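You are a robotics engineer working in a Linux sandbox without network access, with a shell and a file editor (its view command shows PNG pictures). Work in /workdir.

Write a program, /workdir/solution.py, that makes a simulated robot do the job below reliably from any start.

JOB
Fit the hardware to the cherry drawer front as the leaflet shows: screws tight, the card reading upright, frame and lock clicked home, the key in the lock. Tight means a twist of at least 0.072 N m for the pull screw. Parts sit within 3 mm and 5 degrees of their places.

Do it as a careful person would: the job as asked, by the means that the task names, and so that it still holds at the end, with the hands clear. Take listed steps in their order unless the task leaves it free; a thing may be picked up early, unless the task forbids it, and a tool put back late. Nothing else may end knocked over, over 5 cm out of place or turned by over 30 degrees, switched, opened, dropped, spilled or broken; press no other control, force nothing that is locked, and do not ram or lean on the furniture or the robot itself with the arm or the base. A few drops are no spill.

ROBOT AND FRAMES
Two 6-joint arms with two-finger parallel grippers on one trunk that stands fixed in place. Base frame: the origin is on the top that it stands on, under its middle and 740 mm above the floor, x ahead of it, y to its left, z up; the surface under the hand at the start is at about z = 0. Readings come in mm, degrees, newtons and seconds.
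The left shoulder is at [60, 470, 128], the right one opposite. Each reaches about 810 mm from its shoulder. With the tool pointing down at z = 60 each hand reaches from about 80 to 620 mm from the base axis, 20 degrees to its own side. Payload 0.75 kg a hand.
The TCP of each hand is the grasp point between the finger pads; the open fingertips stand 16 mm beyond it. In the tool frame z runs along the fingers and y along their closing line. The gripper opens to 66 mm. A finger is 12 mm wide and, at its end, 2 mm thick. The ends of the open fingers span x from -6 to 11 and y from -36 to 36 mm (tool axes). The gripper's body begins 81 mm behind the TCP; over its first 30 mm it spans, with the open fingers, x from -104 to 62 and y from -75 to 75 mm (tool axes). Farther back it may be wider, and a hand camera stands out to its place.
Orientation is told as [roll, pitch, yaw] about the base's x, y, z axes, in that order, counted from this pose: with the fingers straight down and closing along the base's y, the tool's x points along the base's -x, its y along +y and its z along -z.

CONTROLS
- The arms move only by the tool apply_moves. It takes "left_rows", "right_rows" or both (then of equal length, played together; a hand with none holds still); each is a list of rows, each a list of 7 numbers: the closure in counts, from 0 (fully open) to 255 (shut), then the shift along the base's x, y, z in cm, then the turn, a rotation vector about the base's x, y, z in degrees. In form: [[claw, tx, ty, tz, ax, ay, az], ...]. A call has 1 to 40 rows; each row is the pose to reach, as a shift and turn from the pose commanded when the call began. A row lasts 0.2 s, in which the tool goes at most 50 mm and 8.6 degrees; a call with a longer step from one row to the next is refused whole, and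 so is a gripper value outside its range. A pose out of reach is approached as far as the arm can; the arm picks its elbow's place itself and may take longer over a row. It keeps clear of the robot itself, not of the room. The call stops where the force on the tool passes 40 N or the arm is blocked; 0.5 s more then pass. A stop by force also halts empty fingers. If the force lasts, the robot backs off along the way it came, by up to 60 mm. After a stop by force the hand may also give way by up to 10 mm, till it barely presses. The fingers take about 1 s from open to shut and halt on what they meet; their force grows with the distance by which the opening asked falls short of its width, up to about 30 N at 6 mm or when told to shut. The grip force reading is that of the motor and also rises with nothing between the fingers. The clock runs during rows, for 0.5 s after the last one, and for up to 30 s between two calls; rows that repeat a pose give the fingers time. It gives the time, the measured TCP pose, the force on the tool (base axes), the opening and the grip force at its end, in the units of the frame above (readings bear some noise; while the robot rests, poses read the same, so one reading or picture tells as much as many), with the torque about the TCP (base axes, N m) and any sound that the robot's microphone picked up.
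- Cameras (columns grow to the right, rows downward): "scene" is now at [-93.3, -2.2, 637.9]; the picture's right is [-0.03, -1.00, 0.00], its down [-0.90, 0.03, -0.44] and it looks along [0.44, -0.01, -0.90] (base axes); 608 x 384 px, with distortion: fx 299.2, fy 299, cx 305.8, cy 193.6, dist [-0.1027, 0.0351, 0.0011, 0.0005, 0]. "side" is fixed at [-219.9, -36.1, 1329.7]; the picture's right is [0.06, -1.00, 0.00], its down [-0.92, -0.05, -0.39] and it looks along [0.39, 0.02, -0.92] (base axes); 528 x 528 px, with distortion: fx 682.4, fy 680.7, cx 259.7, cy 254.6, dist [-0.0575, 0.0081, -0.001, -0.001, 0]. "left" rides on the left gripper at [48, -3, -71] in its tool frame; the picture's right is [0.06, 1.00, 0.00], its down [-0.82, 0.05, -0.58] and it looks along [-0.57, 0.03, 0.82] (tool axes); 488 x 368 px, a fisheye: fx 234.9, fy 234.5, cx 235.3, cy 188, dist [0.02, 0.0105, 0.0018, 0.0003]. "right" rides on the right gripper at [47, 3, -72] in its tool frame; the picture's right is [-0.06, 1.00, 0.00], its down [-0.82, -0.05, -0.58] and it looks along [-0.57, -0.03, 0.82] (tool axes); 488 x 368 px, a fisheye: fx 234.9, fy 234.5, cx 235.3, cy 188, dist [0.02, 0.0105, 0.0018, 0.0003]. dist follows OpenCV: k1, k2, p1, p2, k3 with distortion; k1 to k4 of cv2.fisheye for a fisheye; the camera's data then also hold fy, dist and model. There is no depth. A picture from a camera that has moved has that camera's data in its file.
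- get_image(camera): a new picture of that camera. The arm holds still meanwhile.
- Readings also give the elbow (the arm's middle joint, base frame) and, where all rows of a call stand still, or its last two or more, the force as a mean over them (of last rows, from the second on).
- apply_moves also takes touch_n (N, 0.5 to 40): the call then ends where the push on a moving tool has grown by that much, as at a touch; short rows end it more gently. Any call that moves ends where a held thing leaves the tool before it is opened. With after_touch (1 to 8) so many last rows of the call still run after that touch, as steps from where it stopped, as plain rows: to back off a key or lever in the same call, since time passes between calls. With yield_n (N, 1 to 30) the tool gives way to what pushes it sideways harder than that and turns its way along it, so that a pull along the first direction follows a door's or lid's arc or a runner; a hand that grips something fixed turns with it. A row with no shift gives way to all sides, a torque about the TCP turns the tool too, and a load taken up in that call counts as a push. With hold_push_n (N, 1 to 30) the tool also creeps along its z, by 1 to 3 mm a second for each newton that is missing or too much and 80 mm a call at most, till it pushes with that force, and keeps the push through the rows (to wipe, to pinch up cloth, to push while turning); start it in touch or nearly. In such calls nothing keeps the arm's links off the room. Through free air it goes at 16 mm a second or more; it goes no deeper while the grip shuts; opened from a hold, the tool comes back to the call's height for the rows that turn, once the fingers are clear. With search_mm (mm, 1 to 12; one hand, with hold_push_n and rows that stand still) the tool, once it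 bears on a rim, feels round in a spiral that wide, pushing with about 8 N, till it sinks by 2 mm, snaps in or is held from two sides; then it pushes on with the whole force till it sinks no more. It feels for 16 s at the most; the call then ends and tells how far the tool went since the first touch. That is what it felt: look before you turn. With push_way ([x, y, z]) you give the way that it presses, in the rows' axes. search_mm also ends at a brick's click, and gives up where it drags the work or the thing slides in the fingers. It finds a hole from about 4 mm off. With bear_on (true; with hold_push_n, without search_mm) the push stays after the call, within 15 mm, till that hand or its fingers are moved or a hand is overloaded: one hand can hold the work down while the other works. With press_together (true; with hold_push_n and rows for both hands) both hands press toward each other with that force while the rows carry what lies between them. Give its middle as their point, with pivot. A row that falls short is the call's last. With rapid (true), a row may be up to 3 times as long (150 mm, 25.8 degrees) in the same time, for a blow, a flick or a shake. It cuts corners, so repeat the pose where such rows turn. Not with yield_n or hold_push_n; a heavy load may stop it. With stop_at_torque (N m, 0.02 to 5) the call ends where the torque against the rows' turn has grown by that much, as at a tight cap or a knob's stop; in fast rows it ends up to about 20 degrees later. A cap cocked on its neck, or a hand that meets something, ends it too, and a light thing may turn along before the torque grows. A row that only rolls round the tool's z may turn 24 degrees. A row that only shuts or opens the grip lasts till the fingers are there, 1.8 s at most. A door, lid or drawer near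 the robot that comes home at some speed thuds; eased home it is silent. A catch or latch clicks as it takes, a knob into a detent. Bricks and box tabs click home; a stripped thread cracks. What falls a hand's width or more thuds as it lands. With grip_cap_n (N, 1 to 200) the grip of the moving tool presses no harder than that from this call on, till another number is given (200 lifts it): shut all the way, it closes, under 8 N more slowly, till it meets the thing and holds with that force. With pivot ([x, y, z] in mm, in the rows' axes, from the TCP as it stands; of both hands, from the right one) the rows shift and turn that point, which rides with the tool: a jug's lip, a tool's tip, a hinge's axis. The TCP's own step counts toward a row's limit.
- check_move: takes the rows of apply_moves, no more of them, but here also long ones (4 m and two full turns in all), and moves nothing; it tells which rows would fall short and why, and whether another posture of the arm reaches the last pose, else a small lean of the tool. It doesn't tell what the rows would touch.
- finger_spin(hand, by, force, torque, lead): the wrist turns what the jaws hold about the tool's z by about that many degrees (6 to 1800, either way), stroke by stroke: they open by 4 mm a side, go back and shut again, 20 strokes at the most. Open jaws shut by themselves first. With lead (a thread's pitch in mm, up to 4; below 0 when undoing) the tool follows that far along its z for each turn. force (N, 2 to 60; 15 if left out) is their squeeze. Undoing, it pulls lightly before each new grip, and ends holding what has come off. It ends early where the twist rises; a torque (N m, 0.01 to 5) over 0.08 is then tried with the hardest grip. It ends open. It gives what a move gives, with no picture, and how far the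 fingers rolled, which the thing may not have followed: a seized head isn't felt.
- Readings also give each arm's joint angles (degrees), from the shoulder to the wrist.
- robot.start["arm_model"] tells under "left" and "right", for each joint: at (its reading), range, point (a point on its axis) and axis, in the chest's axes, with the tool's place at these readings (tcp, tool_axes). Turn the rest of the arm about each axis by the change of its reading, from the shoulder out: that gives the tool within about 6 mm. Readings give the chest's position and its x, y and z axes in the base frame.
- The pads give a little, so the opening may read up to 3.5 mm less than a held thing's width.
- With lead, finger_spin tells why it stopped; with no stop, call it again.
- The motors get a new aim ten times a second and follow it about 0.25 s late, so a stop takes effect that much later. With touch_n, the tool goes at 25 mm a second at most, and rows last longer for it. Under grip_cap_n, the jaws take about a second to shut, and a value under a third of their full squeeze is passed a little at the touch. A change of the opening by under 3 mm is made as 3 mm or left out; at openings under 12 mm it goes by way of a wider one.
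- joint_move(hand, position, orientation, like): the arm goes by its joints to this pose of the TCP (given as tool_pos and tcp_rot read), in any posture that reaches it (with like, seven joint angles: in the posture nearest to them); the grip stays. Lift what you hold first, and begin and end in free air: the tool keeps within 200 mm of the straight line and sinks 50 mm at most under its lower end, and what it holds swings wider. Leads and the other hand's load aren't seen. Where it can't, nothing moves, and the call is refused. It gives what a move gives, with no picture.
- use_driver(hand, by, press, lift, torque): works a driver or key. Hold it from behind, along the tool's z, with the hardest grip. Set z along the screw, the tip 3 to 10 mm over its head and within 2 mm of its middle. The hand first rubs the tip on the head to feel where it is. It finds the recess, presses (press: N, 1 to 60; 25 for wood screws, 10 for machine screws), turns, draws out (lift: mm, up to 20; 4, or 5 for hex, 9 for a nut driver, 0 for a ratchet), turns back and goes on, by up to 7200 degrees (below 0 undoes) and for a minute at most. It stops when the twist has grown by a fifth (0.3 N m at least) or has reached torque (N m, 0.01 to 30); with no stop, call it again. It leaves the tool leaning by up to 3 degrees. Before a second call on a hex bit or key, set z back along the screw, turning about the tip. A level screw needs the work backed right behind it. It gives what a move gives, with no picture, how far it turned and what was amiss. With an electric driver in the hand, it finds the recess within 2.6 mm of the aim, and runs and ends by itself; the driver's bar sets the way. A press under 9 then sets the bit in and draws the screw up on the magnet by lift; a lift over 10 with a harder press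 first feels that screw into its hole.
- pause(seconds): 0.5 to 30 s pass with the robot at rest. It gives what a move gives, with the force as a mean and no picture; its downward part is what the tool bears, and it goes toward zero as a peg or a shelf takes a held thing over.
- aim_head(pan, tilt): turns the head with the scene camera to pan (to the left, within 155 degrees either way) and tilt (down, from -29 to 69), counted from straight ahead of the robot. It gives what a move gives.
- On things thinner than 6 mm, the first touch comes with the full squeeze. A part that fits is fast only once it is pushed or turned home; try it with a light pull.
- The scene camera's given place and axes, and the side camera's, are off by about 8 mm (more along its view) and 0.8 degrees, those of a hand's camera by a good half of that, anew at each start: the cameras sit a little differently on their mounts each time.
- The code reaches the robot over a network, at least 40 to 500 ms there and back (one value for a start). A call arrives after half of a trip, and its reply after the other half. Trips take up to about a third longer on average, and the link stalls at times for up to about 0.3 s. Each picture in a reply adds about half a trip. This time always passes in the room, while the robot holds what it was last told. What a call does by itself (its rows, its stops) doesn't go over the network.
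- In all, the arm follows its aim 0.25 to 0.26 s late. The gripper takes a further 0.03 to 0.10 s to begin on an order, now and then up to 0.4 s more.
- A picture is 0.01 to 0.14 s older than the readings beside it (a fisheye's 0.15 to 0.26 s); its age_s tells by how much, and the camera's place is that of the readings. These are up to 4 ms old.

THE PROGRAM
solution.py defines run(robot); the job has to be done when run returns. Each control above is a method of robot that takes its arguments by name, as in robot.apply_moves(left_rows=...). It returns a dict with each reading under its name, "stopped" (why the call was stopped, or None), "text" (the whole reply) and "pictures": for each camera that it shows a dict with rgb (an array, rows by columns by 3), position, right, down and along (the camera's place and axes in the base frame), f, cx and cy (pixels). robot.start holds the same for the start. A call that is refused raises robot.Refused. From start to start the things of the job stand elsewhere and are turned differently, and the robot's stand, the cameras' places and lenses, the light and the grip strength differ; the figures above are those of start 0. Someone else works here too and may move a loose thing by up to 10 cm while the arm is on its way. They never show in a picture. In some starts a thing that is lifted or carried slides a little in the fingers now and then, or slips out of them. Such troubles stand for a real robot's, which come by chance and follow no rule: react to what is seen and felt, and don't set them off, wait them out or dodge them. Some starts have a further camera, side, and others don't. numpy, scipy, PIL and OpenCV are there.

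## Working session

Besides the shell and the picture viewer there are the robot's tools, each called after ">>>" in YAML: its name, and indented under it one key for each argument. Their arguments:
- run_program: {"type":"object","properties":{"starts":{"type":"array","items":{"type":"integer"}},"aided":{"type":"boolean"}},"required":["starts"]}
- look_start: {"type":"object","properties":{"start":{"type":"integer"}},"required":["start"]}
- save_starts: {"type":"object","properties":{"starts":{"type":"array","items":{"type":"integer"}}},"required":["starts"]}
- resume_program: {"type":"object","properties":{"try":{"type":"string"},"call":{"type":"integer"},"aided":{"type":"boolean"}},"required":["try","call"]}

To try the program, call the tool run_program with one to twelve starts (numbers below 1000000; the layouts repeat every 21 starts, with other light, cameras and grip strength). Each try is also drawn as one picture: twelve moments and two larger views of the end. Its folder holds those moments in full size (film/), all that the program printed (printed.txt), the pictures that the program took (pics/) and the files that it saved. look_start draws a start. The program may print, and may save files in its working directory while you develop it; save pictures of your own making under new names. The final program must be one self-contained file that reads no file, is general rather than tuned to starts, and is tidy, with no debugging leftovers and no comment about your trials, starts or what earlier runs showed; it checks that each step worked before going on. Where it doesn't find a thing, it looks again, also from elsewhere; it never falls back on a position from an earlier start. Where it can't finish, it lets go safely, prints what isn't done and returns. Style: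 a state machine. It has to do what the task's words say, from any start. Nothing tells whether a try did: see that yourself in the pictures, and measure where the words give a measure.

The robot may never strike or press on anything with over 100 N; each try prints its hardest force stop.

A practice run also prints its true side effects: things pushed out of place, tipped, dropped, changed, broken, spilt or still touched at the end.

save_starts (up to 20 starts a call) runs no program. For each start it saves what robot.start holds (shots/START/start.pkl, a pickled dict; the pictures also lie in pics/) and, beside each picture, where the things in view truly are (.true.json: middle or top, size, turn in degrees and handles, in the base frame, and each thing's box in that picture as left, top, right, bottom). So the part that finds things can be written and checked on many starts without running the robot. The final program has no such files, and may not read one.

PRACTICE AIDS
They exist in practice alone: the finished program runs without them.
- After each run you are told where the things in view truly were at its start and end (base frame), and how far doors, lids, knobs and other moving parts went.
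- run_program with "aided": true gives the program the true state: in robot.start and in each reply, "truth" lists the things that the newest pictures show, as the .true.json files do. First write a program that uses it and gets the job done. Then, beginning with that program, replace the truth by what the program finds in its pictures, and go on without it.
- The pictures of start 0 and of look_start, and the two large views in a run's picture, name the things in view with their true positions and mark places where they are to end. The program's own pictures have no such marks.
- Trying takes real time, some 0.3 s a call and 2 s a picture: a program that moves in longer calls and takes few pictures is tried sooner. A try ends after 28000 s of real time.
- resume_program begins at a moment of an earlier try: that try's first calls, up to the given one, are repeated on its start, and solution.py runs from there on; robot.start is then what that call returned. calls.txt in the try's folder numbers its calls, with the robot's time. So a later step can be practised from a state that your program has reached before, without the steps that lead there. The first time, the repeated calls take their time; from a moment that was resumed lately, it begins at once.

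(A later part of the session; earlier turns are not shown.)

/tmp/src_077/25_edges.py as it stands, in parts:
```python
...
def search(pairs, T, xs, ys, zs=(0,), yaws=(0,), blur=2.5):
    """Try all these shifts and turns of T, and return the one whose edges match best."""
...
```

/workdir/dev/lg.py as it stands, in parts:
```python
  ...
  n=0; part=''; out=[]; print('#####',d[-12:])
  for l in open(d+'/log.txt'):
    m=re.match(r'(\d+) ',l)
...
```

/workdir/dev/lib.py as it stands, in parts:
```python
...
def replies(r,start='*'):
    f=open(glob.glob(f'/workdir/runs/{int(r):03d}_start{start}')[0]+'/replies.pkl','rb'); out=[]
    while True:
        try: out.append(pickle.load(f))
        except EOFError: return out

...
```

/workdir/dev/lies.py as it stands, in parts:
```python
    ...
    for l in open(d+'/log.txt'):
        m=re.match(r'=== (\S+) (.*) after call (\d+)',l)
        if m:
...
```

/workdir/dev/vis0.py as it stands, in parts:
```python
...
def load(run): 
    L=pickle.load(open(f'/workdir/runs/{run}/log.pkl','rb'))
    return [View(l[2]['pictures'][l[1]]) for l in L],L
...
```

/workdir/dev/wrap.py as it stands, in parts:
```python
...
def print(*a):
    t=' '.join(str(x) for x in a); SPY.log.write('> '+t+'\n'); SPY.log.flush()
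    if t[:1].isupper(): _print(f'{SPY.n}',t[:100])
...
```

>>> run_program:
  starts: [97,98,99,100,101,102,103,104,105,106,107,108]
  aided: true

```text
start 97: the program ran to its end; ended at 1096 s after 620 calls; force stops 6, the hardest at 40 N; side effects: none; picture: runs/078_start97/film.png
truly, at the start (base frame, mm): cherry drawer front middle [312.0, -45.0, 10.0], turned -84.0 degrees; pull backplate middle [271.0, 285.0, 26.0], turned -67.0 degrees; drawer pull middle [378.0, 329.0, 31.0], turned -67.0 degrees; label card middle [229.0, -419.0, 31.0], turned -67.0 degrees; lock ring middle [216.0, 262.0, 26.0], turned -67.0 degrees; drawer key middle [240.0, 207.0, 25.0], turned -67.0 degrees; pull screw middle [160.0, -303.0, 32.0], turned -64.0 degrees; pull screw middle [196.0, -286.0, 32.0], turned -64.0 degrees; card frame middle [327.0, 308.0, 16.0], turned -67.0 degrees; drawer lock middle [193.0, 318.0, 16.0], turned -67.0 degrees; hardware board middle [295.0, 295.0, 14.0], turned -67.0 degrees; electric cross screwdriver middle [388.0, -331.0, 159.0], turned -87.0 degrees; way bar (green end pushed in: it drives in; red: o middle [383.0, -331.0, 108.0], slid to 5.0 (shut -5.0, open 5.0); electric cross screwdriver shaft middle [388.0, -331.0, 55.0], turned to -0.0 degrees (shut 0.0, open 360.0); screw block middle [178.0, -294.0, 15.0], turned -64.0 degrees; tool block middle [391.0, -373.0, 35.0], turned -87.0 degrees
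truly, at the end (base frame, mm): cherry drawer front middle [279.0, -20.0, 10.0], turned 10.0 degrees; pull backplate middle [285.0, -54.0, 20.0], turned 10.0 degrees; drawer pull middle [285.0, -54.0, 36.0], turned 10.0 degrees; label card middle [273.0, 11.0, 18.0], turned 10.0 degrees; lock ring middle [386.0, 32.0, 20.0], turned 12.0 degrees; drawer key middle [387.0, 32.0, 31.0], turned 10.0 degrees; pull screw middle [226.0, -64.0, 19.0], turned 5.0 degrees; pull screw middle [344.0, -43.0, 19.0], turned -151.0 degrees; card frame middle [273.0, 11.0, 19.0], turned 10.0 degrees; drawer lock middle [387.0, 32.0, 16.0], turned 10.0 degrees; cross screwdriver middle [393.0, -414.0, 101.0], turned -87.0 degrees; electric cross screwdriver middle [386.0, -330.0, 159.0], turned -86.0 degrees; way bar (green end pushed in: it drives in; red: o middle [382.0, -331.0, 108.0], slid to 5.0 (shut -5.0, open 5.0); card rest middle [229.0, -419.0, 15.0], turned -67.0 degrees; tool block middle [391.0, -373.0, 35.0], turned -87.0 degrees; screw block middle [176.0, -296.0, 15.0], turned -63.0 degrees
truly, parts that move: way bar (green end pushed in: it drives in; red: o slides from -5 (shut) to 5 (open) mm: 5 at the start, 5 to 5 on the way, 5 at the end; electric cross screwdriver shaft turns from 0 (shut) to 360 (open) degrees: -0 at the start, -4848.9 to -0 on the way, -4848.9 at the end
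129 Trouble in carry: the left arm was stopped: stopped in row 5 (left hand): the force on the tool pass
131 Trouble in carry: the left arm was stopped: stopped in row 4 (left hand): the force on the tool pass
135 Trouble in carry: the left arm was stopped: stopped in row 4 (left hand): the force on the tool pass
137 Trouble in carry: the left arm was stopped: stopped in row 3 (left hand): the force on the tool pass
139 Trouble in carry: the left arm was stopped: stopped in row 4 (left hand): the force on the tool pass
620 All the hardware is fitted.

start 98: the program ran to its end; ended at 891 s after 503 calls; force stops 0; side effects: none; picture: runs/078_start98/film.png
truly, at the start (base frame, mm): cherry drawer front middle [282.0, -64.0, 10.0], turned -76.0 degrees; pull backplate middle [320.0, 289.0, 26.0], turned -73.0 degrees; drawer pull middle [431.0, 324.0, 31.0], turned -73.0 degrees; label card middle [196.0, -357.0, 31.0], turned -91.0 degrees; lock ring middle [264.0, 271.0, 26.0], turned -73.0 degrees; drawer key middle [283.0, 214.0, 25.0], turned -73.0 degrees; pull screw middle [299.0, -308.0, 32.0], turned -75.0 degrees; pull screw middle [337.0, -298.0, 32.0], turned -75.0 degrees; card frame middle [378.0, 307.0, 16.0], turned -73.0 degrees; drawer lock middle [246.0, 328.0, 16.0], turned -73.0 degrees; electric cross screwdriver middle [484.0, -274.0, 159.0], turned -56.0 degrees; way bar (green end pushed in: it drives in; red: o middle [480.0, -276.0, 108.0], slid to 5.0 (shut -5.0, open 5.0); hardware board middle [345.0, 297.0, 14.0], turned -73.0 degrees; screw block middle [318.0, -303.0, 15.0], turned -75.0 degrees; drawer front leaflet middle [676.0, 28.0, 133.0], turned -91.0 degrees; tool block middle [508.0, -308.0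, 35.0], turned -56.0 degrees
truly, at the end (base frame, mm): cherry drawer front middle [276.0, -25.0, 10.0], turned 9.0 degrees; pull backplate middle [282.0, -59.0, 20.0], turned 9.0 degrees; drawer pull middle [282.0, -59.0, 36.0], turned 9.0 degrees; label card middle [272.0, 7.0, 18.0], turned 9.0 degrees; lock ring middle [385.0, 25.0, 20.0], turned 9.0 degrees; drawer key middle [385.0, 25.0, 31.0], turned 10.0 degrees; pull screw middle [223.0, -69.0, 19.0], turned 54.0 degrees; pull screw middle [341.0, -49.0, 19.0], turned 157.0 degrees; card frame middle [271.0, 6.0, 19.0], turned 9.0 degrees; drawer lock middle [385.0, 25.0, 16.0], turned 8.0 degrees; card rest middle [196.0, -357.0, 15.0], turned -91.0 degrees; screw block middle [318.0, -303.0, 15.0], turned -76.0 degrees; electric cross screwdriver middle [484.0, -275.0, 159.0], turned -55.0 degrees; hardware board middle [344.0, 298.0, 14.0], turned -73.0 degrees; way bar (green end pushed in: it drives in; red: o middle [480.0, -277.0, 108.0], slid to 5.0 (shut -5.0, open 5.0); cross screwdriver middle [533.0, -341.0, 101.0], turned -56.0 degrees
truly, parts that move: way bar (green end pushed in: it drives in; red: o slides from -5 (shut) to 5 (open) mm: 5 at the start, 5 to 5 on the way, 5 at the end; electric cross screwdriver shaft turns from 0 (shut) to 360 (open) degrees: -0 at the start, -5270.7 to -0 on the way, -5270.7 at the end
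503 All the hardware is fitted.

start 99: the program ran to its end; ended at 1363 s after 957 calls; force stops 0; side effects: none; picture: runs/078_start99/film.png
truly, at the start (base frame, mm): cherry drawer front middle [318.0, -34.0, 10.0], turned -101.0 degrees; pull backplate middle [287.0, 280.0, 26.0], turned -82.0 degrees; drawer pull middle [402.0, 296.0, 31.0], turned -82.0 degrees; label card middle [176.0, -376.0, 31.0], turned -67.0 degrees; lock ring middle [229.0, 272.0, 26.0], turned -82.0 degrees; drawer key middle [238.0, 213.0, 25.0], turned -82.0 degrees; pull screw middle [235.0, -265.0, 32.0], turned -101.0 degrees; pull screw middle [274.0, -273.0, 32.0], turned -101.0 degrees; card frame middle [348.0, 289.0, 16.0], turned -82.0 degrees; drawer lock middle [221.0, 332.0, 16.0], turned -82.0 degrees; hardware board middle [313.0, 284.0, 14.0], turned -82.0 degrees; screw block middle [255.0, -269.0, 15.0], turned -101.0 degrees; electric cross screwdriver middle [430.0, -343.0, 159.0], turned -107.0 degrees; drawer front leaflet middle [661.0, -48.0, 133.0], turned -105.0 degrees; way bar (green end pushed in: it drives in; red: o middle [425.0, -341.0, 108.0], slid to 5.0 (shut -5.0, open 5.0); electric cross screwdriver shaft middle [431.0, -342.0, 55.0], turned to -0.0 degrees (shut 0.0, open 360.0)
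truly, at the end (base frame, mm): cherry drawer front middle [272.0, -17.0, 10.0], turned 5.0 degrees; pull backplate middle [275.0, -51.0, 20.0], turned 5.0 degrees; drawer pull middle [276.0, -52.0, 36.0], turned 5.0 degrees; label card middle [270.0, 15.0, 18.0], turned 5.0 degrees; lock ring middle [385.0, 25.0, 20.0], turned -4.0 degrees; drawer key middle [234.0, 216.0, 25.0], turned -83.0 degrees; pull screw middle [216.0, -57.0, 19.0], turned -13.0 degrees; pull screw middle [335.0, -46.0, 19.0], turned 160.0 degrees; card frame middle [269.0, 15.0, 19.0], turned 5.0 degrees; drawer lock middle [392.0, 22.0, 31.0], turned 113.0 degrees; cross screwdriver middle [407.0, -423.0, 101.0], turned -107.0 degrees; electric cross screwdriver middle [430.0, -344.0, 159.0], turned -106.0 degrees; way bar (green end pushed in: it drives in; red: o middle [425.0, -342.0, 108.0], slid to 5.0 (shut -5.0, open 5.0); card rest middle [176.0, -376.0, 15.0], turned -67.0 degrees; tool block middle [419.0, -383.0, 35.0], turned -107.0 degrees; electric cross screwdriver shaft middle [431.0, -343.0, 55.0], turned to -4896.4 degrees (shut 0.0, open 360.0)
truly, parts that move: way bar (green end pushed in: it drives in; red: o slides from -5 (shut) to 5 (open) mm: 5 at the start, 5 to 5 on the way, 5 at the end; electric cross screwdriver shaft turns from 0 (shut) to 360 (open) degrees: -0 at the start, -4896.4 to -0 on the way, -4896.4 at the end
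49 Trouble in carry: the left arm was stopped: stopped in row 10 (left hand): the held thing left the t
336 Trouble in aim_bit: the left camera does not show the bit
557 Trouble in lift: the left arm was stopped: stopped in row 5 (left hand): the held thing left the too
743 Trouble in insert: the lock does not go into its hole
916 Trouble in check: the lock is not at its place
930 Trouble in seek: the lock is nowhere to be seen
933 Trouble in check: the lock is not at its place
937 Trouble in take: the lock is not where it lay
951 Trouble in seek: the lock is nowhere to be seen
954 Trouble in check: the lock is not at its place
957 Not done: lock, key

start 100: the program ran to its end; ended at 908 s after 576 calls; force stops 0; side effects: none; picture: runs/078_start100/film.png
truly, at the start (base frame, mm): cherry drawer front middle [245.0, -76.0, 10.0], turned -92.0 degrees; pull backplate middle [297.0, 247.0, 26.0], turned -90.0 degrees; drawer pull middle [413.0, 247.0, 31.0], turned -90.0 degrees; label card middle [278.0, -397.0, 31.0], turned -105.0 degrees; lock ring middle [238.0, 247.0, 26.0], turned -90.0 degrees; drawer key middle [239.0, 187.0, 25.0], turned -90.0 degrees; pull screw middle [190.0, -298.0, 32.0], turned -101.0 degrees; pull screw middle [229.0, -305.0, 32.0], turned -101.0 degrees; card frame middle [358.0, 247.0, 16.0], turned -90.0 degrees; drawer lock middle [238.0, 307.0, 16.0], turned -90.0 degrees; hardware board middle [323.0, 247.0, 14.0], turned -90.0 degrees; electric cross screwdriver middle [382.0, -324.0, 159.0], turned -96.0 degrees; way bar (green end pushed in: it drives in; red: o middle [378.0, -323.0, 108.0], slid to 5.0 (shut -5.0, open 5.0); screw block middle [209.0, -301.0, 15.0], turned -101.0 degrees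; cross screwdriver middle [374.0, -407.0, 101.0], turned -96.0 degrees; tool block middle [379.0, -366.0, 35.0], turned -96.0 degrees
truly, at the end (base frame, mm): cherry drawer front middle [276.0, -20.0, 10.0], turned 4.0 degrees; pull backplate middle [278.0, -54.0, 20.0], turned 4.0 degrees; drawer pull middle [278.0, -54.0, 36.0], turned 4.0 degrees; label card middle [272.0, 12.0, 18.0], turned 4.0 degrees; lock ring middle [388.0, 21.0, 20.0], turned 4.0 degrees; drawer key middle [388.0, 21.0, 31.0], turned 4.0 degrees; pull screw middle [218.0, -59.0, 19.0], turned -1.0 degrees; pull screw middle [338.0, -49.0, 19.0], turned 155.0 degrees; card frame middle [273.0, 12.0, 19.0], turned 4.0 degrees; drawer lock middle [388.0, 21.0, 16.0], turned 4.0 degrees; cross screwdriver middle [374.0, -407.0, 101.0], turned -96.0 degrees; electric cross screwdriver middle [381.0, -325.0, 159.0], turned -96.0 degrees; way bar (green end pushed in: it drives in; red: o middle [377.0, -324.0, 108.0], slid to 5.0 (shut -5.0, open 5.0); card rest middle [278.0, -397.0, 15.0], turned -105.0 degrees; tool block middle [379.0, -366.0, 35.0], turned -96.0 degrees; screw block middle [207.0, -303.0, 15.0], turned -100.0 degrees
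truly, parts that move: way bar (green end pushed in: it drives in; red: o slides from -5 (shut) to 5 (open) mm: 5 at the start, 5 to 5 on the way, 5 at the end; electric cross screwdriver shaft turns from 0 (shut) to 360 (open) degrees: -0 at the start, -4896.8 to 0.4 on the way, -4896.5 at the end
576 All the hardware is fitted.

start 101: the program ran to its end; ended at 891 s after 524 calls; force stops 0; side effects: none; picture: runs/078_start101/film.png
truly, at the start (base frame, mm): cherry drawer front middle [252.0, -66.0, 10.0], turned -87.0 degrees; pull backplate middle [338.0, 261.0, 26.0], turned -103.0 degrees; drawer pull middle [451.0, 235.0, 31.0], turned -103.0 degrees; label card middle [330.0, -353.0, 31.0], turned -84.0 degrees; lock ring middle [280.0, 274.0, 26.0], turned -103.0 degrees; drawer key middle [268.0, 215.0, 25.0], turned -103.0 degrees; pull screw middle [199.0, -305.0, 32.0], turned -100.0 degrees; pull screw middle [238.0, -312.0, 32.0], turned -100.0 degrees; card frame middle [397.0, 247.0, 16.0], turned -103.0 degrees; drawer lock middle [294.0, 332.0, 16.0], turned -103.0 degrees; hardware board middle [363.0, 255.0, 14.0], turned -103.0 degrees; electric cross screwdriver middle [503.0, -301.0, 159.0], turned -125.0 degrees; way bar (green end pushed in: it drives in; red: o middle [500.0, -298.0, 108.0], slid to 5.0 (shut -5.0, open 5.0); cross screwdriver middle [457.0, -370.0, 101.0], turned -125.0 degrees; screw block middle [219.0, -308.0, 15.0], turned -100.0 degrees; tool block middle [480.0, -336.0, 35.0], turned -125.0 degrees
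truly, at the end (base frame, mm): cherry drawer front middle [278.0, -20.0, 10.0], turned 4.0 degrees; pull backplate middle [280.0, -54.0, 20.0], turned 4.0 degrees; drawer pull middle [280.0, -54.0, 36.0], turned 4.0 degrees; label card middle [276.0, 12.0, 18.0], turned 5.0 degrees; lock ring middle [390.0, 21.0, 20.0], turned 4.0 degrees; drawer key middle [390.0, 21.0, 31.0], turned 4.0 degrees; pull screw middle [221.0, -59.0, 19.0], turned -60.0 degrees; pull screw middle [340.0, -50.0, 19.0], turned 169.0 degrees; card frame middle [275.0, 11.0, 19.0], turned 4.0 degrees; drawer lock middle [390.0, 20.0, 16.0], turned 4.0 degrees; cross screwdriver middle [457.0, -370.0, 101.0], turned -125.0 degrees; card rest middle [330.0, -353.0, 15.0], turned -84.0 degrees; screw block middle [218.0, -308.0, 15.0], turned -100.0 degrees; electric cross screwdriver middle [503.0, -300.0, 159.0], turned -125.0 degrees; way bar (green end pushed in: it drives in; red: o middle [500.0, -298.0, 108.0], slid to 5.0 (shut -5.0, open 5.0); tool block middle [480.0, -336.0, 35.0], turned -125.0 degrees
truly, parts that move: way bar (green end pushed in: it drives in; red: o slides from -5 (shut) to 5 (open) mm: 5 at the start, 5 to 5 on the way, 5 at the end; electric cross screwdriver shaft turns from 0 (shut) to 360 (open) degrees: -0 at the start, -4794.3 to 0.2 on the way, -4793.3 at the end
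524 All the hardware is fitted.

start 102: the program ran to its end; ended at 1057 s after 642 calls; force stops 0; side effects: none; picture: runs/078_start102/film.png
truly, at the start (base frame, mm): cherry drawer front middle [308.0, -65.0, 10.0], turned -88.0 degrees; pull backplate middle [325.0, 284.0, 26.0], turned -71.0 degrees; drawer pull middle [435.0, 321.0, 31.0], turned -71.0 degrees; label card middle [361.0, -311.0, 31.0], turned -60.0 degrees; lock ring middle [269.0, 265.0, 26.0], turned -71.0 degrees; drawer key middle [289.0, 208.0, 25.0], turned -71.0 degrees; pull screw middle [188.0, -291.0, 32.0], turned -107.0 degrees; pull screw middle [226.0, -303.0, 32.0], turned -107.0 degrees; card frame middle [383.0, 303.0, 16.0], turned -71.0 degrees; drawer lock middle [250.0, 321.0, 16.0], turned -71.0 degrees; electric cross screwdriver middle [469.0, -310.0, 159.0], turned -78.0 degrees; way bar (green end pushed in: it drives in; red: o middle [465.0, -311.0, 108.0], slid to 5.0 (shut -5.0, open 5.0); card rest middle [361.0, -311.0, 15.0], turned -60.0 degrees; screw block middle [207.0, -297.0, 15.0], turned -107.0 degrees; hardware board middle [350.0, 292.0, 14.0], turned -71.0 degrees; cross screwdriver middle [487.0, -391.0, 101.0], turned -78.0 degrees
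truly, at the end (base frame, mm): cherry drawer front middle [285.0, -31.0, 10.0], turned 12.0 degrees; pull backplate middle [292.0, -65.0, 20.0], turned 11.0 degrees; drawer pull middle [292.0, -65.0, 36.0], turned 12.0 degrees; label card middle [279.0, 0.0, 18.0], turned 12.0 degrees; lock ring middle [391.0, 23.0, 20.0], turned 13.0 degrees; drawer key middle [391.0, 24.0, 31.0], turned 12.0 degrees; pull screw middle [233.0, -77.0, 19.0], turned 8.0 degrees; pull screw middle [350.0, -53.0, 19.0], turned 112.0 degrees; card frame middle [278.0, 0.0, 19.0], turned 12.0 degrees; drawer lock middle [391.0, 23.0, 16.0], turned 11.0 degrees; electric cross screwdriver middle [469.0, -309.0, 159.0], turned -79.0 degrees; cross screwdriver middle [487.0, -392.0, 101.0], turned -78.0 degrees; screw block middle [204.0, -297.0, 15.0], turned -107.0 degrees; way bar (green end pushed in: it drives in; red: o middle [465.0, -310.0, 108.0], slid to 5.0 (shut -5.0, open 5.0); card rest middle [362.0, -311.0, 15.0], turned -61.0 degrees; hardware board middle [349.0, 292.0, 14.0], turned -71.0 degrees
truly, parts that move: way bar (green end pushed in: it drives in; red: o slides from -5 (shut) to 5 (open) mm: 5 at the start, 5 to 5 on the way, 5 at the end; electric cross screwdriver shaft turns from 0 (shut) to 360 (open) degrees: -0 at the start, -4859.2 to -0 on the way, -4859 at the end
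434 Trouble in carry: the left arm was stopped: stopped in row 13 (left hand): the held thing left the t
642 All the hardware is fitted.

start 103: the program ran to its end; ended at 1123 s after 602 calls; force stops 0; side effects: none; picture: runs/078_start103/film.png
truly, at the start (base frame, mm): cherry drawer front middle [272.0, -46.0, 10.0], turned -90.0 degrees; pull backplate middle [272.0, 262.0, 26.0], turned -71.0 degrees; drawer pull middle [382.0, 300.0, 31.0], turned -71.0 degrees; label card middle [248.0, -431.0, 31.0], turned -87.0 degrees; lock ring middle [217.0, 243.0, 26.0], turned -71.0 degrees; drawer key middle [237.0, 187.0, 25.0], turned -71.0 degrees; pull screw middle [203.0, -311.0, 32.0], turned -93.0 degrees; pull screw middle [243.0, -314.0, 32.0], turned -93.0 degrees; card frame middle [330.0, 282.0, 16.0], turned -71.0 degrees; drawer lock middle [197.0, 300.0, 16.0], turned -71.0 degrees; electric cross screwdriver middle [485.0, -255.0, 159.0], turned -72.0 degrees; way bar (green end pushed in: it drives in; red: o middle [480.0, -256.0, 108.0], slid to 5.0 (shut -5.0, open 5.0); hardware board middle [297.0, 271.0, 14.0], turned -71.0 degrees; cross screwdriver middle [512.0, -334.0, 101.0], turned -72.0 degrees; tool block middle [499.0, -295.0, 35.0], turned -72.0 degrees; screw block middle [223.0, -312.0, 15.0], turned -93.0 degrees
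truly, at the end (base frame, mm): cherry drawer front middle [261.0, -18.0, 10.0], turned 0.0 degrees; pull backplate middle [261.0, -52.0, 20.0], turned 0.0 degrees; drawer pull middle [261.0, -52.0, 36.0], turned 0.0 degrees; label card middle [260.0, 14.0, 18.0], turned 0.0 degrees; lock ring middle [376.0, 15.0, 20.0], turned -2.0 degrees; drawer key middle [376.0, 15.0, 31.0], turned 1.0 degrees; pull screw middle [201.0, -53.0, 19.0], turned -12.0 degrees; pull screw middle [321.0, -52.0, 19.0], turned -160.0 degrees; card frame middle [261.0, 14.0, 19.0], turned 0.0 degrees; drawer lock middle [376.0, 15.0, 16.0], turned 0.0 degrees; card rest middle [248.0, -431.0, 15.0], turned -87.0 degrees; screw block middle [221.0, -312.0, 15.0], turned -94.0 degrees; cross screwdriver middle [512.0, -334.0, 101.0], turned -72.0 degrees; hardware board middle [297.0, 272.0, 14.0], turned -72.0 degrees; electric cross screwdriver middle [485.0, -254.0, 159.0], turned -73.0 degrees; way bar (green end pushed in: it drives in; red: o middle [480.0, -255.0, 108.0], slid to 5.0 (shut -5.0, open 5.0)
truly, parts that move: way bar (green end pushed in: it drives in; red: o slides from -5 (shut) to 5 (open) mm: 5 at the start, 5 to 5 on the way, 5 at the end; electric cross screwdriver shaft turns from 0 (shut) to 360 (open) degrees: -0 at the start, -4846.9 to -0 on the way, -4846.7 at the end
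124 Trouble in take: the fingers missed the near screw
602 All the hardware is fitted.

start 104: the program ran to its end; ended at 1263 s after 654 calls; force stops 0; side effects: none; picture: runs/078_start104/film.png
truly, at the start (base frame, mm): cherry drawer front middle [238.0, -51.0, 10.0], turned -81.0 degrees; pull backplate middle [313.0, 278.0, 26.0], turned -60.0 degrees; drawer pull middle [413.0, 337.0, 31.0], turned -60.0 degrees; label card middle [317.0, -328.0, 31.0], turned -105.0 degrees; lock ring middle [262.0, 249.0, 26.0], turned -60.0 degrees; drawer key middle [293.0, 197.0, 25.0], turned -60.0 degrees; pull screw middle [150.0, -275.0, 32.0], turned -94.0 degrees; pull screw middle [190.0, -278.0, 32.0], turned -94.0 degrees; card frame middle [366.0, 309.0, 16.0], turned -60.0 degrees; drawer lock middle [232.0, 300.0, 16.0], turned -60.0 degrees; electric cross screwdriver middle [447.0, -241.0, 159.0], turned -60.0 degrees; way bar (green end pushed in: it drives in; red: o middle [443.0, -244.0, 108.0], slid to 5.0 (shut -5.0, open 5.0); hardware board middle [336.0, 292.0, 14.0], turned -60.0 degrees; cross screwdriver middle [490.0, -313.0, 101.0], turned -60.0 degrees; tool block middle [469.0, -277.0, 35.0], turned -60.0 degrees; card rest middle [317.0, -328.0, 15.0], turned -105.0 degrees
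truly, at the end (base frame, mm): cherry drawer front middle [266.0, 79.0, 10.0], turned 15.0 degrees; pull backplate middle [275.0, 47.0, 20.0], turned 15.0 degrees; drawer pull middle [275.0, 47.0, 36.0], turned 15.0 degrees; label card middle [258.0, 111.0, 18.0], turned 15.0 degrees; lock ring middle [368.0, 141.0, 20.0], turned 13.0 degrees; drawer key middle [368.0, 141.0, 31.0], turned 15.0 degrees; pull screw middle [217.0, 31.0, 19.0], turned 7.0 degrees; pull screw middle [333.0, 62.0, 19.0], turned -173.0 degrees; card frame middle [257.0, 110.0, 19.0], turned 16.0 degrees; drawer lock middle [368.0, 141.0, 16.0], turned 15.0 degrees; card rest middle [317.0, -328.0, 15.0], turned -105.0 degrees; electric cross screwdriver middle [449.0, -238.0, 159.0], turned -63.0 degrees; screw block middle [169.0, -275.0, 15.0], turned -93.0 degrees; cross screwdriver middle [490.0, -313.0, 101.0], turned -60.0 degrees; hardware board middle [334.0, 296.0, 14.0], turned -62.0 degrees; way bar (green end pushed in: it drives in; red: o middle [444.0, -241.0, 109.0], slid to 5.0 (shut -5.0, open 5.0)
truly, parts that move: way bar (green end pushed in: it drives in; red: o slides from -5 (shut) to 5 (open) mm: 5 at the start, 5 to 5 on the way, 5 at the end; electric cross screwdriver shaft turns from 0 (shut) to 360 (open) degrees: -0 at the start, -4875.2 to -0 on the way, -4875.1 at the end
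345 Trouble in carry: the front is not where it was
654 All the hardware is fitted.

start 105: the program ran to its end; ended at 780 s after 471 calls; force stops 0; side effects: none; picture: runs/078_start105/film.png
truly, at the start (base frame, mm): cherry drawer front middle [232.0, -15.0, 10.0], turned -83.0 degrees; pull backplate middle [387.0, 289.0, 26.0], turned -88.0 degrees; drawer pull middle [503.0, 293.0, 31.0], turned -88.0 degrees; label card middle [183.0, -358.0, 31.0], turned -52.0 degrees; lock ring middle [328.0, 288.0, 26.0], turned -88.0 degrees; drawer key middle [331.0, 228.0, 25.0], turned -88.0 degrees; pull screw middle [234.0, -257.0, 32.0], turned -78.0 degrees; pull screw middle [273.0, -249.0, 32.0], turned -78.0 degrees; card frame middle [448.0, 291.0, 16.0], turned -88.0 degrees; drawer lock middle [326.0, 348.0, 16.0], turned -88.0 degrees; hardware board middle [413.0, 290.0, 14.0], turned -88.0 degrees; electric cross screwdriver middle [382.0, -285.0, 159.0], turned -99.0 degrees; way bar (green end pushed in: it drives in; red: o middle [377.0, -284.0, 108.0], slid to 5.0 (shut -5.0, open 5.0); screw block middle [253.0, -253.0, 15.0], turned -78.0 degrees; electric cross screwdriver shaft middle [383.0, -285.0, 55.0], turned to -0.0 degrees (shut 0.0, open 360.0); tool block middle [376.0, -327.0, 35.0], turned -99.0 degrees
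truly, at the end (base frame, mm): cherry drawer front middle [253.0, -1.0, 10.0], turned -6.0 degrees; pull backplate middle [249.0, -35.0, 20.0], turned -6.0 degrees; drawer pull middle [249.0, -35.0, 36.0], turned -6.0 degrees; label card middle [257.0, 31.0, 18.0], turned -6.0 degrees; lock ring middle [370.0, 19.0, 20.0], turned -6.0 degrees; drawer key middle [371.0, 19.0, 31.0], turned -6.0 degrees; pull screw middle [190.0, -29.0, 19.0], turned -20.0 degrees; pull screw middle [309.0, -41.0, 19.0], turned 155.0 degrees; card frame middle [256.0, 31.0, 19.0], turned -6.0 degrees; drawer lock middle [371.0, 19.0, 16.0], turned -6.0 degrees; cross screwdriver middle [370.0, -367.0, 101.0], turned -99.0 degrees; electric cross screwdriver middle [380.0, -283.0, 159.0], turned -99.0 degrees; way bar (green end pushed in: it drives in; red: o middle [376.0, -283.0, 108.0], slid to 5.0 (shut -5.0, open 5.0); card rest middle [183.0, -358.0, 15.0], turned -53.0 degrees; tool block middle [376.0, -327.0, 35.0], turned -99.0 degrees; screw block middle [252.0, -256.0, 15.0], turned -77.0 degrees
truly, parts that move: way bar (green end pushed in: it drives in; red: o slides from -5 (shut) to 5 (open) mm: 5 at the start, 5 to 5 on the way, 5 at the end; electric cross screwdriver shaft turns from 0 (shut) to 360 (open) degrees: -0 at the start, -4887.8 to 0.7 on the way, -4887.8 at the end
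471 All the hardware is fitted.

start 106: the program ran to its end; ended at 941 s after 560 calls; force stops 0; side effects: none; picture: runs/078_start106/film.png
truly, at the start (base frame, mm): cherry drawer front middle [230.0, -6.0, 10.0], turned -100.0 degrees; pull backplate middle [402.0, 297.0, 26.0], turned -87.0 degrees; drawer pull middle [518.0, 303.0, 31.0], turned -87.0 degrees; label card middle [285.0, -395.0, 31.0], turned -99.0 degrees; lock ring middle [343.0, 295.0, 26.0], turned -87.0 degrees; drawer key middle [347.0, 235.0, 25.0], turned -87.0 degrees; pull screw middle [193.0, -251.0, 32.0], turned -101.0 degrees; pull screw middle [232.0, -259.0, 32.0], turned -101.0 degrees; card frame middle [463.0, 300.0, 16.0], turned -87.0 degrees; drawer lock middle [341.0, 355.0, 16.0], turned -87.0 degrees; electric cross screwdriver middle [377.0, -309.0, 159.0], turned -89.0 degrees; way bar (green end pushed in: it drives in; red: o middle [372.0, -309.0, 108.0], slid to 5.0 (shut -5.0, open 5.0); electric cross screwdriver shaft middle [378.0, -309.0, 55.0], turned to -0.0 degrees (shut 0.0, open 360.0); screw block middle [213.0, -255.0, 15.0], turned -101.0 degrees; hardware board middle [428.0, 298.0, 14.0], turned -87.0 degrees; drawer front leaflet middle [681.0, 56.0, 133.0], turned -88.0 degrees
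truly, at the end (base frame, mm): cherry drawer front middle [254.0, -3.0, 10.0], turned -5.0 degrees; pull backplate middle [252.0, -37.0, 20.0], turned -5.0 degrees; drawer pull middle [251.0, -37.0, 36.0], turned -5.0 degrees; label card middle [257.0, 29.0, 18.0], turned -5.0 degrees; lock ring middle [372.0, 19.0, 20.0], turned -15.0 degrees; drawer key middle [372.0, 19.0, 31.0], turned -6.0 degrees; pull screw middle [192.0, -32.0, 19.0], turned -8.0 degrees; pull screw middle [311.0, -42.0, 19.0], turned 147.0 degrees; card frame middle [257.0, 29.0, 19.0], turned -5.0 degrees; drawer lock middle [372.0, 19.0, 16.0], turned -6.0 degrees; cross screwdriver middle [380.0, -392.0, 101.0], turned -89.0 degrees; electric cross screwdriver middle [376.0, -310.0, 159.0], turned -89.0 degrees; way bar (green end pushed in: it drives in; red: o middle [372.0, -309.0, 108.0], slid to 5.0 (shut -5.0, open 5.0); card rest middle [285.0, -395.0, 15.0], turned -99.0 degrees; tool block middle [379.0, -351.0, 35.0], turned -89.0 degrees; screw block middle [211.0, -258.0, 15.0], turned -103.0 degrees
truly, parts that move: way bar (green end pushed in: it drives in; red: o slides from -5 (shut) to 5 (open) mm: 5 at the start, 5 to 5 on the way, 5 at the end; electric cross screwdriver shaft turns from 0 (shut) to 360 (open) degrees: -0 at the start, -4986.3 to -0 on the way, -4986 at the end
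560 All the hardware is fitted.

start 107: the program ran to its end; ended at 1006 s after 583 calls; force stops 0; side effects: none; picture: runs/078_start107/film.png
truly, at the start (base frame, mm): cherry drawer front middle [312.0, -54.0, 10.0], turned -99.0 degrees; pull backplate middle [349.0, 267.0, 26.0], turned -97.0 degrees; drawer pull middle [464.0, 254.0, 31.0], turned -97.0 degrees; label card middle [138.0, -329.0, 31.0], turned -53.0 degrees; lock ring middle [290.0, 273.0, 26.0], turned -97.0 degrees; drawer key middle [284.0, 214.0, 25.0], turned -97.0 degrees; pull screw middle [331.0, -298.0, 32.0], turned -106.0 degrees; pull screw middle [370.0, -310.0, 32.0], turned -106.0 degrees; card frame middle [409.0, 260.0, 16.0], turned -97.0 degrees; drawer lock middle [297.0, 333.0, 16.0], turned -97.0 degrees; hardware board middle [374.0, 264.0, 14.0], turned -97.0 degrees; electric cross screwdriver middle [520.0, -276.0, 159.0], turned -116.0 degrees; way bar (green end pushed in: it drives in; red: o middle [516.0, -274.0, 108.0], slid to 5.0 (shut -5.0, open 5.0); screw block middle [350.0, -304.0, 15.0], turned -106.0 degrees; cross screwdriver middle [485.0, -351.0, 101.0], turned -116.0 degrees; card rest middle [138.0, -329.0, 15.0], turned -53.0 degrees
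truly, at the end (base frame, mm): cherry drawer front middle [280.0, -16.0, 10.0], turned 1.0 degrees; pull backplate middle [280.0, -50.0, 20.0], turned 1.0 degrees; drawer pull middle [280.0, -50.0, 36.0], turned 2.0 degrees; label card middle [279.0, 17.0, 18.0], turned 1.0 degrees; lock ring middle [393.0, 19.0, 20.0], turned 0.0 degrees; drawer key middle [394.0, 19.0, 31.0], turned 1.0 degrees; pull screw middle [220.0, -51.0, 19.0], turned -26.0 degrees; pull screw middle [340.0, -48.0, 19.0], turned 126.0 degrees; card frame middle [279.0, 16.0, 19.0], turned 1.0 degrees; drawer lock middle [394.0, 19.0, 16.0], turned 1.0 degrees; cross screwdriver middle [485.0, -351.0, 101.0], turned -116.0 degrees; card rest middle [138.0, -329.0, 15.0], turned -53.0 degrees; screw block middle [349.0, -306.0, 15.0], turned -108.0 degrees; electric cross screwdriver middle [520.0, -276.0, 159.0], turned -116.0 degrees; hardware board middle [374.0, 264.0, 14.0], turned -97.0 degrees; way bar (green end pushed in: it drives in; red: o middle [516.0, -274.0, 108.0], slid to 5.0 (shut -5.0, open 5.0)
truly, parts that move: way bar (green end pushed in: it drives in; red: o slides from -5 (shut) to 5 (open) mm: 5 at the start, 5 to 5 on the way, 5 at the end; electric cross screwdriver shaft turns from 0 (shut) to 360 (open) degrees: -0 at the start, -4923.6 to -0 on the way, -4922.6 at the end
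583 All the hardware is fitted.

start 108: the program ran to its end; ended at 959 s after 551 calls; force stops 0; side effects: none; picture: runs/078_start108/film.png
truly, at the start (base frame, mm): cherry drawer front middle [288.0, -52.0, 10.0], turned -87.0 degrees; pull backplate middle [198.0, 244.0, 26.0], turned -82.0 degrees; drawer pull middle [313.0, 261.0, 31.0], turned -82.0 degrees; label card middle [312.0, -425.0, 31.0], turned -101.0 degrees; lock ring middle [140.0, 235.0, 26.0], turned -82.0 degrees; drawer key middle [150.0, 176.0, 25.0], turned -82.0 degrees; pull screw middle [343.0, -302.0, 32.0], turned -79.0 degrees; pull screw middle [382.0, -295.0, 32.0], turned -79.0 degrees; card frame middle [259.0, 253.0, 16.0], turned -82.0 degrees; drawer lock middle [131.0, 295.0, 16.0], turned -82.0 degrees; hardware board middle [224.0, 248.0, 14.0], turned -82.0 degrees; electric cross screwdriver middle [467.0, -298.0, 159.0], turned -80.0 degrees; way bar (green end pushed in: it drives in; red: o middle [463.0, -299.0, 108.0], slid to 5.0 (shut -5.0, open 5.0); screw block middle [363.0, -298.0, 15.0], turned -79.0 degrees; tool block middle [476.0, -340.0, 35.0], turned -80.0 degrees; cross screwdriver middle [483.0, -380.0, 101.0], turned -80.0 degrees
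truly, at the end (base frame, mm): cherry drawer front middle [270.0, -17.0, 10.0], turned 6.0 degrees; pull backplate middle [274.0, -51.0, 20.0], turned 6.0 degrees; drawer pull middle [274.0, -50.0, 36.0], turned 6.0 degrees; label card middle [267.0, 15.0, 18.0], turned 6.0 degrees; lock ring middle [381.0, 27.0, 20.0], turned 21.0 degrees; drawer key middle [381.0, 27.0, 31.0], turned 6.0 degrees; pull screw middle [214.0, -57.0, 19.0], turned -7.0 degrees; pull screw middle [333.0, -44.0, 19.0], turned -51.0 degrees; card frame middle [267.0, 15.0, 19.0], turned 6.0 degrees; drawer lock middle [381.0, 27.0, 16.0], turned 7.0 degrees; card rest middle [312.0, -425.0, 15.0], turned -101.0 degrees; cross screwdriver middle [483.0, -380.0, 101.0], turned -80.0 degrees; electric cross screwdriver middle [467.0, -299.0, 159.0], turned -80.0 degrees; way bar (green end pushed in: it drives in; red: o middle [462.0, -299.0, 108.0], slid to 5.0 (shut -5.0, open 5.0); screw block middle [359.0, -301.0, 15.0], turned -79.0 degrees; hardware board middle [223.0, 249.0, 14.0], turned -82.0 degrees
truly, parts that move: way bar (green end pushed in: it drives in; red: o slides from -5 (shut) to 5 (open) mm: 5 at the start, 5 to 5 on the way, 5 at the end; electric cross screwdriver shaft turns from 0 (shut) to 360 (open) degrees: -0 at the start, -5103.3 to -0 on the way, -5103.1 at the end
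551 All the hardware is fitted.
```

```bash
cd /workdir && cat > /tmp/tr.py <<'EOF'
"""tr.py run name [from to] : changes of a thing's true pose"""
import pickle,sys,re,glob
d=glob.glob('/workdir/runs/%03d_start%s'%(int(sys.argv[1].split('.')[0]),sys.argv[1].split('.')[1]))[0]
R=[]
try:
    f=open(d+'/replies.pkl','rb')
    while 1: R.append(pickle.load(f))
except Exception: pass
S=[(int(re.search(r'call (\d+)',l)[1]),l[4:l.index(' after')]) for l in open(d+'/log.txt') if l.startswith('===')]
a,b=(int(sys.argv[3]),int(sys.argv[4])) if len(sys.argv)>4 else (0,9999)
tol=float(sys.argv[5]) if len(sys.argv)>5 else 2
last=None
for n,k,kw,o in R:
    for t in o.get('truth') or []:
        if isinstance(t,dict) and t['name'].endswith(sys.argv[2]) and a<=n<=b:
            v=(*t['centre'],t.get('yaw'),t.get('tilt') or 0)
            if last is None or max(abs(x-y) for x,y in zip(v,last))>=tol:
                print(n,[s for m,s in S if m<n][-1],[int(x) for x in v]); last=v
EOF
python3 /tmp/tr.py 78.104 "drawer front" 30 999; python3 dev/lg.py 78 start=104 from=338 to=356 all=1 w=150 | cut -c1-150 | grep -v "^ *[0-9]*:" | head -30
```

```text
30 take plate [274, -4, 10, -4, 0]
301 drive tightening [274, -2, 13, -4, 1]
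302 drive tightening [274, -3, 10, -4, 0]
344 carry card [266, 78, 10, 15, 0]
##### 078_start104
338 672.3 mv [('grip_cap_n' 6)] r [313.2 -329.8 39.7] [-3.4 -0.5 72.4] F[-6.3 -4.3 1.5] w37.6 g7.1
> width 37.6
=== lift card @338 t=672.3
339 674.8 mv [] r [313.9 -328.9 44.6] [-2.6 0.3 72.3] F[0.6 0.3 -3.2] w37.6 g7.3
340 677.7 mv [] r [314.1 -328.0 54.5] [-2.2 0.7 72.4] F[2.3 2.8 -8.8] w37.6 g7.2
342 680.0 mv [] r [314.7 -328.1 71.6] [-2.0 0.9 72.3] F[4.0 3.4 -4.9] w37.6 g6.6
=== carry card @343 t=680.0
344 686.4 mv [] r [303.4 34.8 69.8] [0.2 4.6 171.2] F[-1.6 -19.5 -3.2] w37.2 g6.3
> Trouble in carry: the front is not where it was
=== recover card @345 t=686.4
346 696.9 mv [] r [304.8 36.2 97.1] [-0.4 3.7 170.5] F[1.1 2.1 -0.6] w37.6 g7.0
347 705.9 mv [] r [239.9 -437.0 280.8] [-0.4 -2.4 16.6] F[9.9 2.4 5.8] w37.6 g6.7
348 708.5 mv [] r [239.4 -469.2 281.0] [0.5 -2.0 -0.1] F[-0.5 1.9 -3.9] w37.6 g6.9
349 710.0 aim_head [('pan' 0) ('tilt' 60)]
=== carry card @350 t=710.0
351 720.1 mv [] r [258.7 36.5 78.6] [-0.3 3.0 -165.4] F[-7.5 -23.6 -3.5] w37.6 g6.7
352 722.4 mv [] r [260.9 105.7 87.9] [-6.1 6.8 -164.7] F[-10.5 -29.8 -5.7] w37.6 g7.3
354 725.5 mv [] r [257.1 122.8 51.3] [-8.2 6.6 -167.6] F[0.7 2.0 2.4] w37.6 g6.6
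=== lay card @355 t=725.5
356 728.4 mv [] r [258.6 118.2 37.1] [-7.2 5.6 -167.6] F[-3.7 -12.3 -1.2] w37.6 g7.2
```

```bash
cd /workdir && python3 dev/lg.py 78 start=97 from=120 to=146 all=1 w=150 | cut -c1-170 | grep -v "^> truth" | head -50; python3 /tmp/tr.py 78.97 "drawer pull" 100 150 3
```

```text
##### /078_start97
 85:.76 86:.76 87:.82> grasp [-0.1 -0.0 0.6]
121 237.7 mv [('grip_cap_n' 200)] l [376.1 333.2 39.9] [0.1 -0.1 -67.6] F[0.7 0.4 5.2] w7.1 g32.9
> width 7.1
=== lift pull @121 t=237.7
122 240.2 mv [] l [375.8 333.6 45.3] [-0.7 0.7 -67.5] F[-1.1 0.8 -4.8] w7.1 g33.2
123 242.9 mv [] l [375.0 333.9 53.5] [-1.4 1.5 -67.5] F[1.0 -0.6 -8.7] w7.1 g32.8
 88:.81 89:.88 90:.86 91:.83 92:.78 93:.79 94:.83 95:.76 96:.81> held [0.1 0.1 0.9] [ 0.3 -0.2 -0. ] 0.8
125 245.2 mv [] l [374.5 334.8 90.9] [-2.0 2.0 -67.4] F[3.3 -0.9 -3.9] w7.1 g33.0
 97:.89 98:.89 99:.89 100:.89 101:.89 102:.89 103:.85 104:.89 105:.90> held [0.0 0.0 0.0] [-0.1 -0.3 -0.0] 0.9
=== carry pull @126 t=245.2
127 250.3 mv [] l [282.1 -53.8 100.8] [0.6 0.2 9.4] F[-1.0 4.7 -3.0] w7.1 g32.3
 106:.79 107:.77 108:.81 109:.78 110:.78 111:.78 112:.84 113:.82 114:.85> held [ 0.0 0.3 -3. ] [0.8 0.6 0.1 ] 0.8
 115:1.00> off [ 0.3 1.8 48.8 1.0 0.3 0.2]
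129 252.9 mv [] l [281.8 -53.5 65.8] [1.0 0.3 9.3] F[-11.0 26.5 -7.0] w7.1 g32.8 stopped in row 5 (left hand): the force on the tool passed its limit 
> Trouble in carry: the left arm was stopped: stopped in row 5 (left hand): the force on the tool passed its limit at 40 N (the readings are from afte
=== recover pull @129 t=252.9
130 255.1 mv [] l [282.3 -52.9 91.0] [1.5 0.3 9.4] F[-3.0 7.4 -4.4] w7.1 g33.4 ['stops so far: 1 the hardest at 40 N']
=== carry pull @130 t=255.1
131 256.5 mv [] l [281.6 -52.9 94.8] [0.9 0.2 9.3] F[-15.4 33.1 -8.8] w7.1 g32.9 stopped in row 4 (left hand): the force on the tool passed its limit 
> Trouble in carry: the left arm was stopped: stopped in row 4 (left hand): the force on the tool passed its limit at 40 N (the readings are from afte
=== recover pull @131 t=256.5
132 258.7 mv [] l [280.1 -53.6 109.8] [0.8 0.1 9.1] F[16.4 -36.0 3.8] w7.1 g33.0 ['stops so far: 2 the hardest at 40 N']
=== carry pull @132 t=258.7
133 260.8 mv [] l [282.9 -52.1 88.4] [1.6 0.6 9.2] F[-14.8 33.1 -7.9] w7.1 g33.4 ['stops so far: 2 the hardest at 40 N']
 116:.81 117:.79 118:.82 119:.81 120:.81 121:.80 122:.81 123:.82 124:.80> held [ 0.0 0.3 -2.5 ] [0.6 0.5 0.0] 0.8
 125:1.00> off [ 1.2 3.6 37.0 1.7 0.5 0.1 ]
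135 263.1 mv [] l [281.0 -55.8 64.7] [0.8 0.5 8.9] F[-4.2 10.8 -4.0] w7.1 g33.2 stopped in row 4 (left hand): the force on the tool passed its limit a
> Trouble in carry: the left arm was stopped: stopped in row 4 (left hand): the force on the tool passed its limit at 40 N (the readings are from afte
=== recover pull @135 t=263.1
136 265.3 mv [] l [281.9 -55.7 94.1] [1.0 0.4 9.0] F[-8.9 21.7 -6.7] w7.1 g33.2 ['stops so far: 3 the hardest at 40 N']
=== carry pull @136 t=265.3
137 266.6 mv [] l [281.9 -55.7 96.8] [0.3 0.2 9.2] F[-3.2 7.6 0.2] w7.1 g32.8 stopped in row 3 (left hand): the force on the tool passed its limit at 
> Trouble in carry: the left arm was stopped: stopped in row 3 (left hand): the force on the tool passed its limit at 40 N (the readings are from afte
=== recover pull @137 t=266.6
138 268.8 mv [] l [282.2 -54.7 118.8] [-0.1 0.0 9.3] F[-6.5 14.2 -8.7] w7.1 g33.2 ['stops so far: 4 the hardest at 40 N']
=== carry pull @138 t=268.8
139 270.4 mv [] l [280.9 -54.9 99.9] [0.7 0.2 9.2] F[-12.8 29.7 -9.8] w7.1 g33.1 stopped in row 4 (left hand): the force on the tool passed its limit 
> Trouble in carry: the left arm was stopped: stopped in row 4 (left hand): the force on the tool passed its limit at 40 N (the readings are from afte
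=== recover pull @139 t=270.4
140 272.5 mv [] l [280.6 -52.9 120.9] [-0.2 -0.2 9.3] F[-9.2 20.9 -7.6] w7.1 g33.1 stopped in row 7 (left hand): the force on the tool passed its limi
=== carry pull @140 t=272.5
141 274.1 mv [] l [281.3 -54.9 101.2] [0.1 0.0 9.2] F[-9.5 22.7 -9.4] w7.1 g33.0 ['stops so far: 6 the hardest at 40 N']
 126:.74 127:.77 128:.73 129:.78 130:.78 131:.76 132:.77 133:.76 134:.77> held [ 0.0 0.4 -2.8] [ 1.1 -0.4 0.0] 0.7
 135:.97> off [-0.6 0.4 49.6 0.8 -1.0 0.0]
143 276.6 mv [] l [282.3 -54.5 66.0] [-0.1 1.0 9.2] F[-5.0 11.1 -7.9] w7.1 g32.6 ['stops so far: 6 the hardest at 40 N']
 136:.85 137:.79 138:.82 139:.83 140:.83 141:.85 142:.77 143:.83 144:.85> held [ 0.0 0.3 -2.1] [ 0.2 0.9 -0. ] 0.8
 145:1.00 146:1.00> off [ 0.5 0.9 15.1 -0.4 1.5 0.1]
=== insert pull @144 t=276.6
145 279.6 mv [] l [282.1 -54.7 57.4] [-0.3 0.9 9.2] F[11.0 -25.1 1.3] w7.1 g33.0 ['stops so far: 6 the hardest at 40 N']
100 tuck plate [378, 329, 31, -67, 0]
122 lift pull [377, 330, 36, -67, 1]
123 lift pull [376, 330, 44, -67, 2]
125 lift pull [376, 331, 82, -67, 3]
127 carry pull [286, -54, 89, 10, 1]
129 carry pull [286, -54, 54, 10, 1]
130 recover pull [286, -53, 79, 10, 1]
131 carry pull [285, -53, 83, 10, 1]
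132 recover pull [283, -54, 98, 10, 1]
133 carry pull [286, -53, 76, 10, 1]
135 carry pull [285, -56, 53, 9, 1]
136 recover pull [285, -56, 82, 9, 1]
137 carry pull [285, -56, 85, 10, 1]
138 recover pull [286, -56, 107, 10, 1]
139 carry pull [284, -56, 88, 10, 1]
140 recover pull [284, -54, 109, 10, 1]
141 carry pull [285, -56, 89, 10, 1]
143 carry pull [286, -55, 54, 10, 0]
145 insert pull [286, -55, 45, 10, 0]
```

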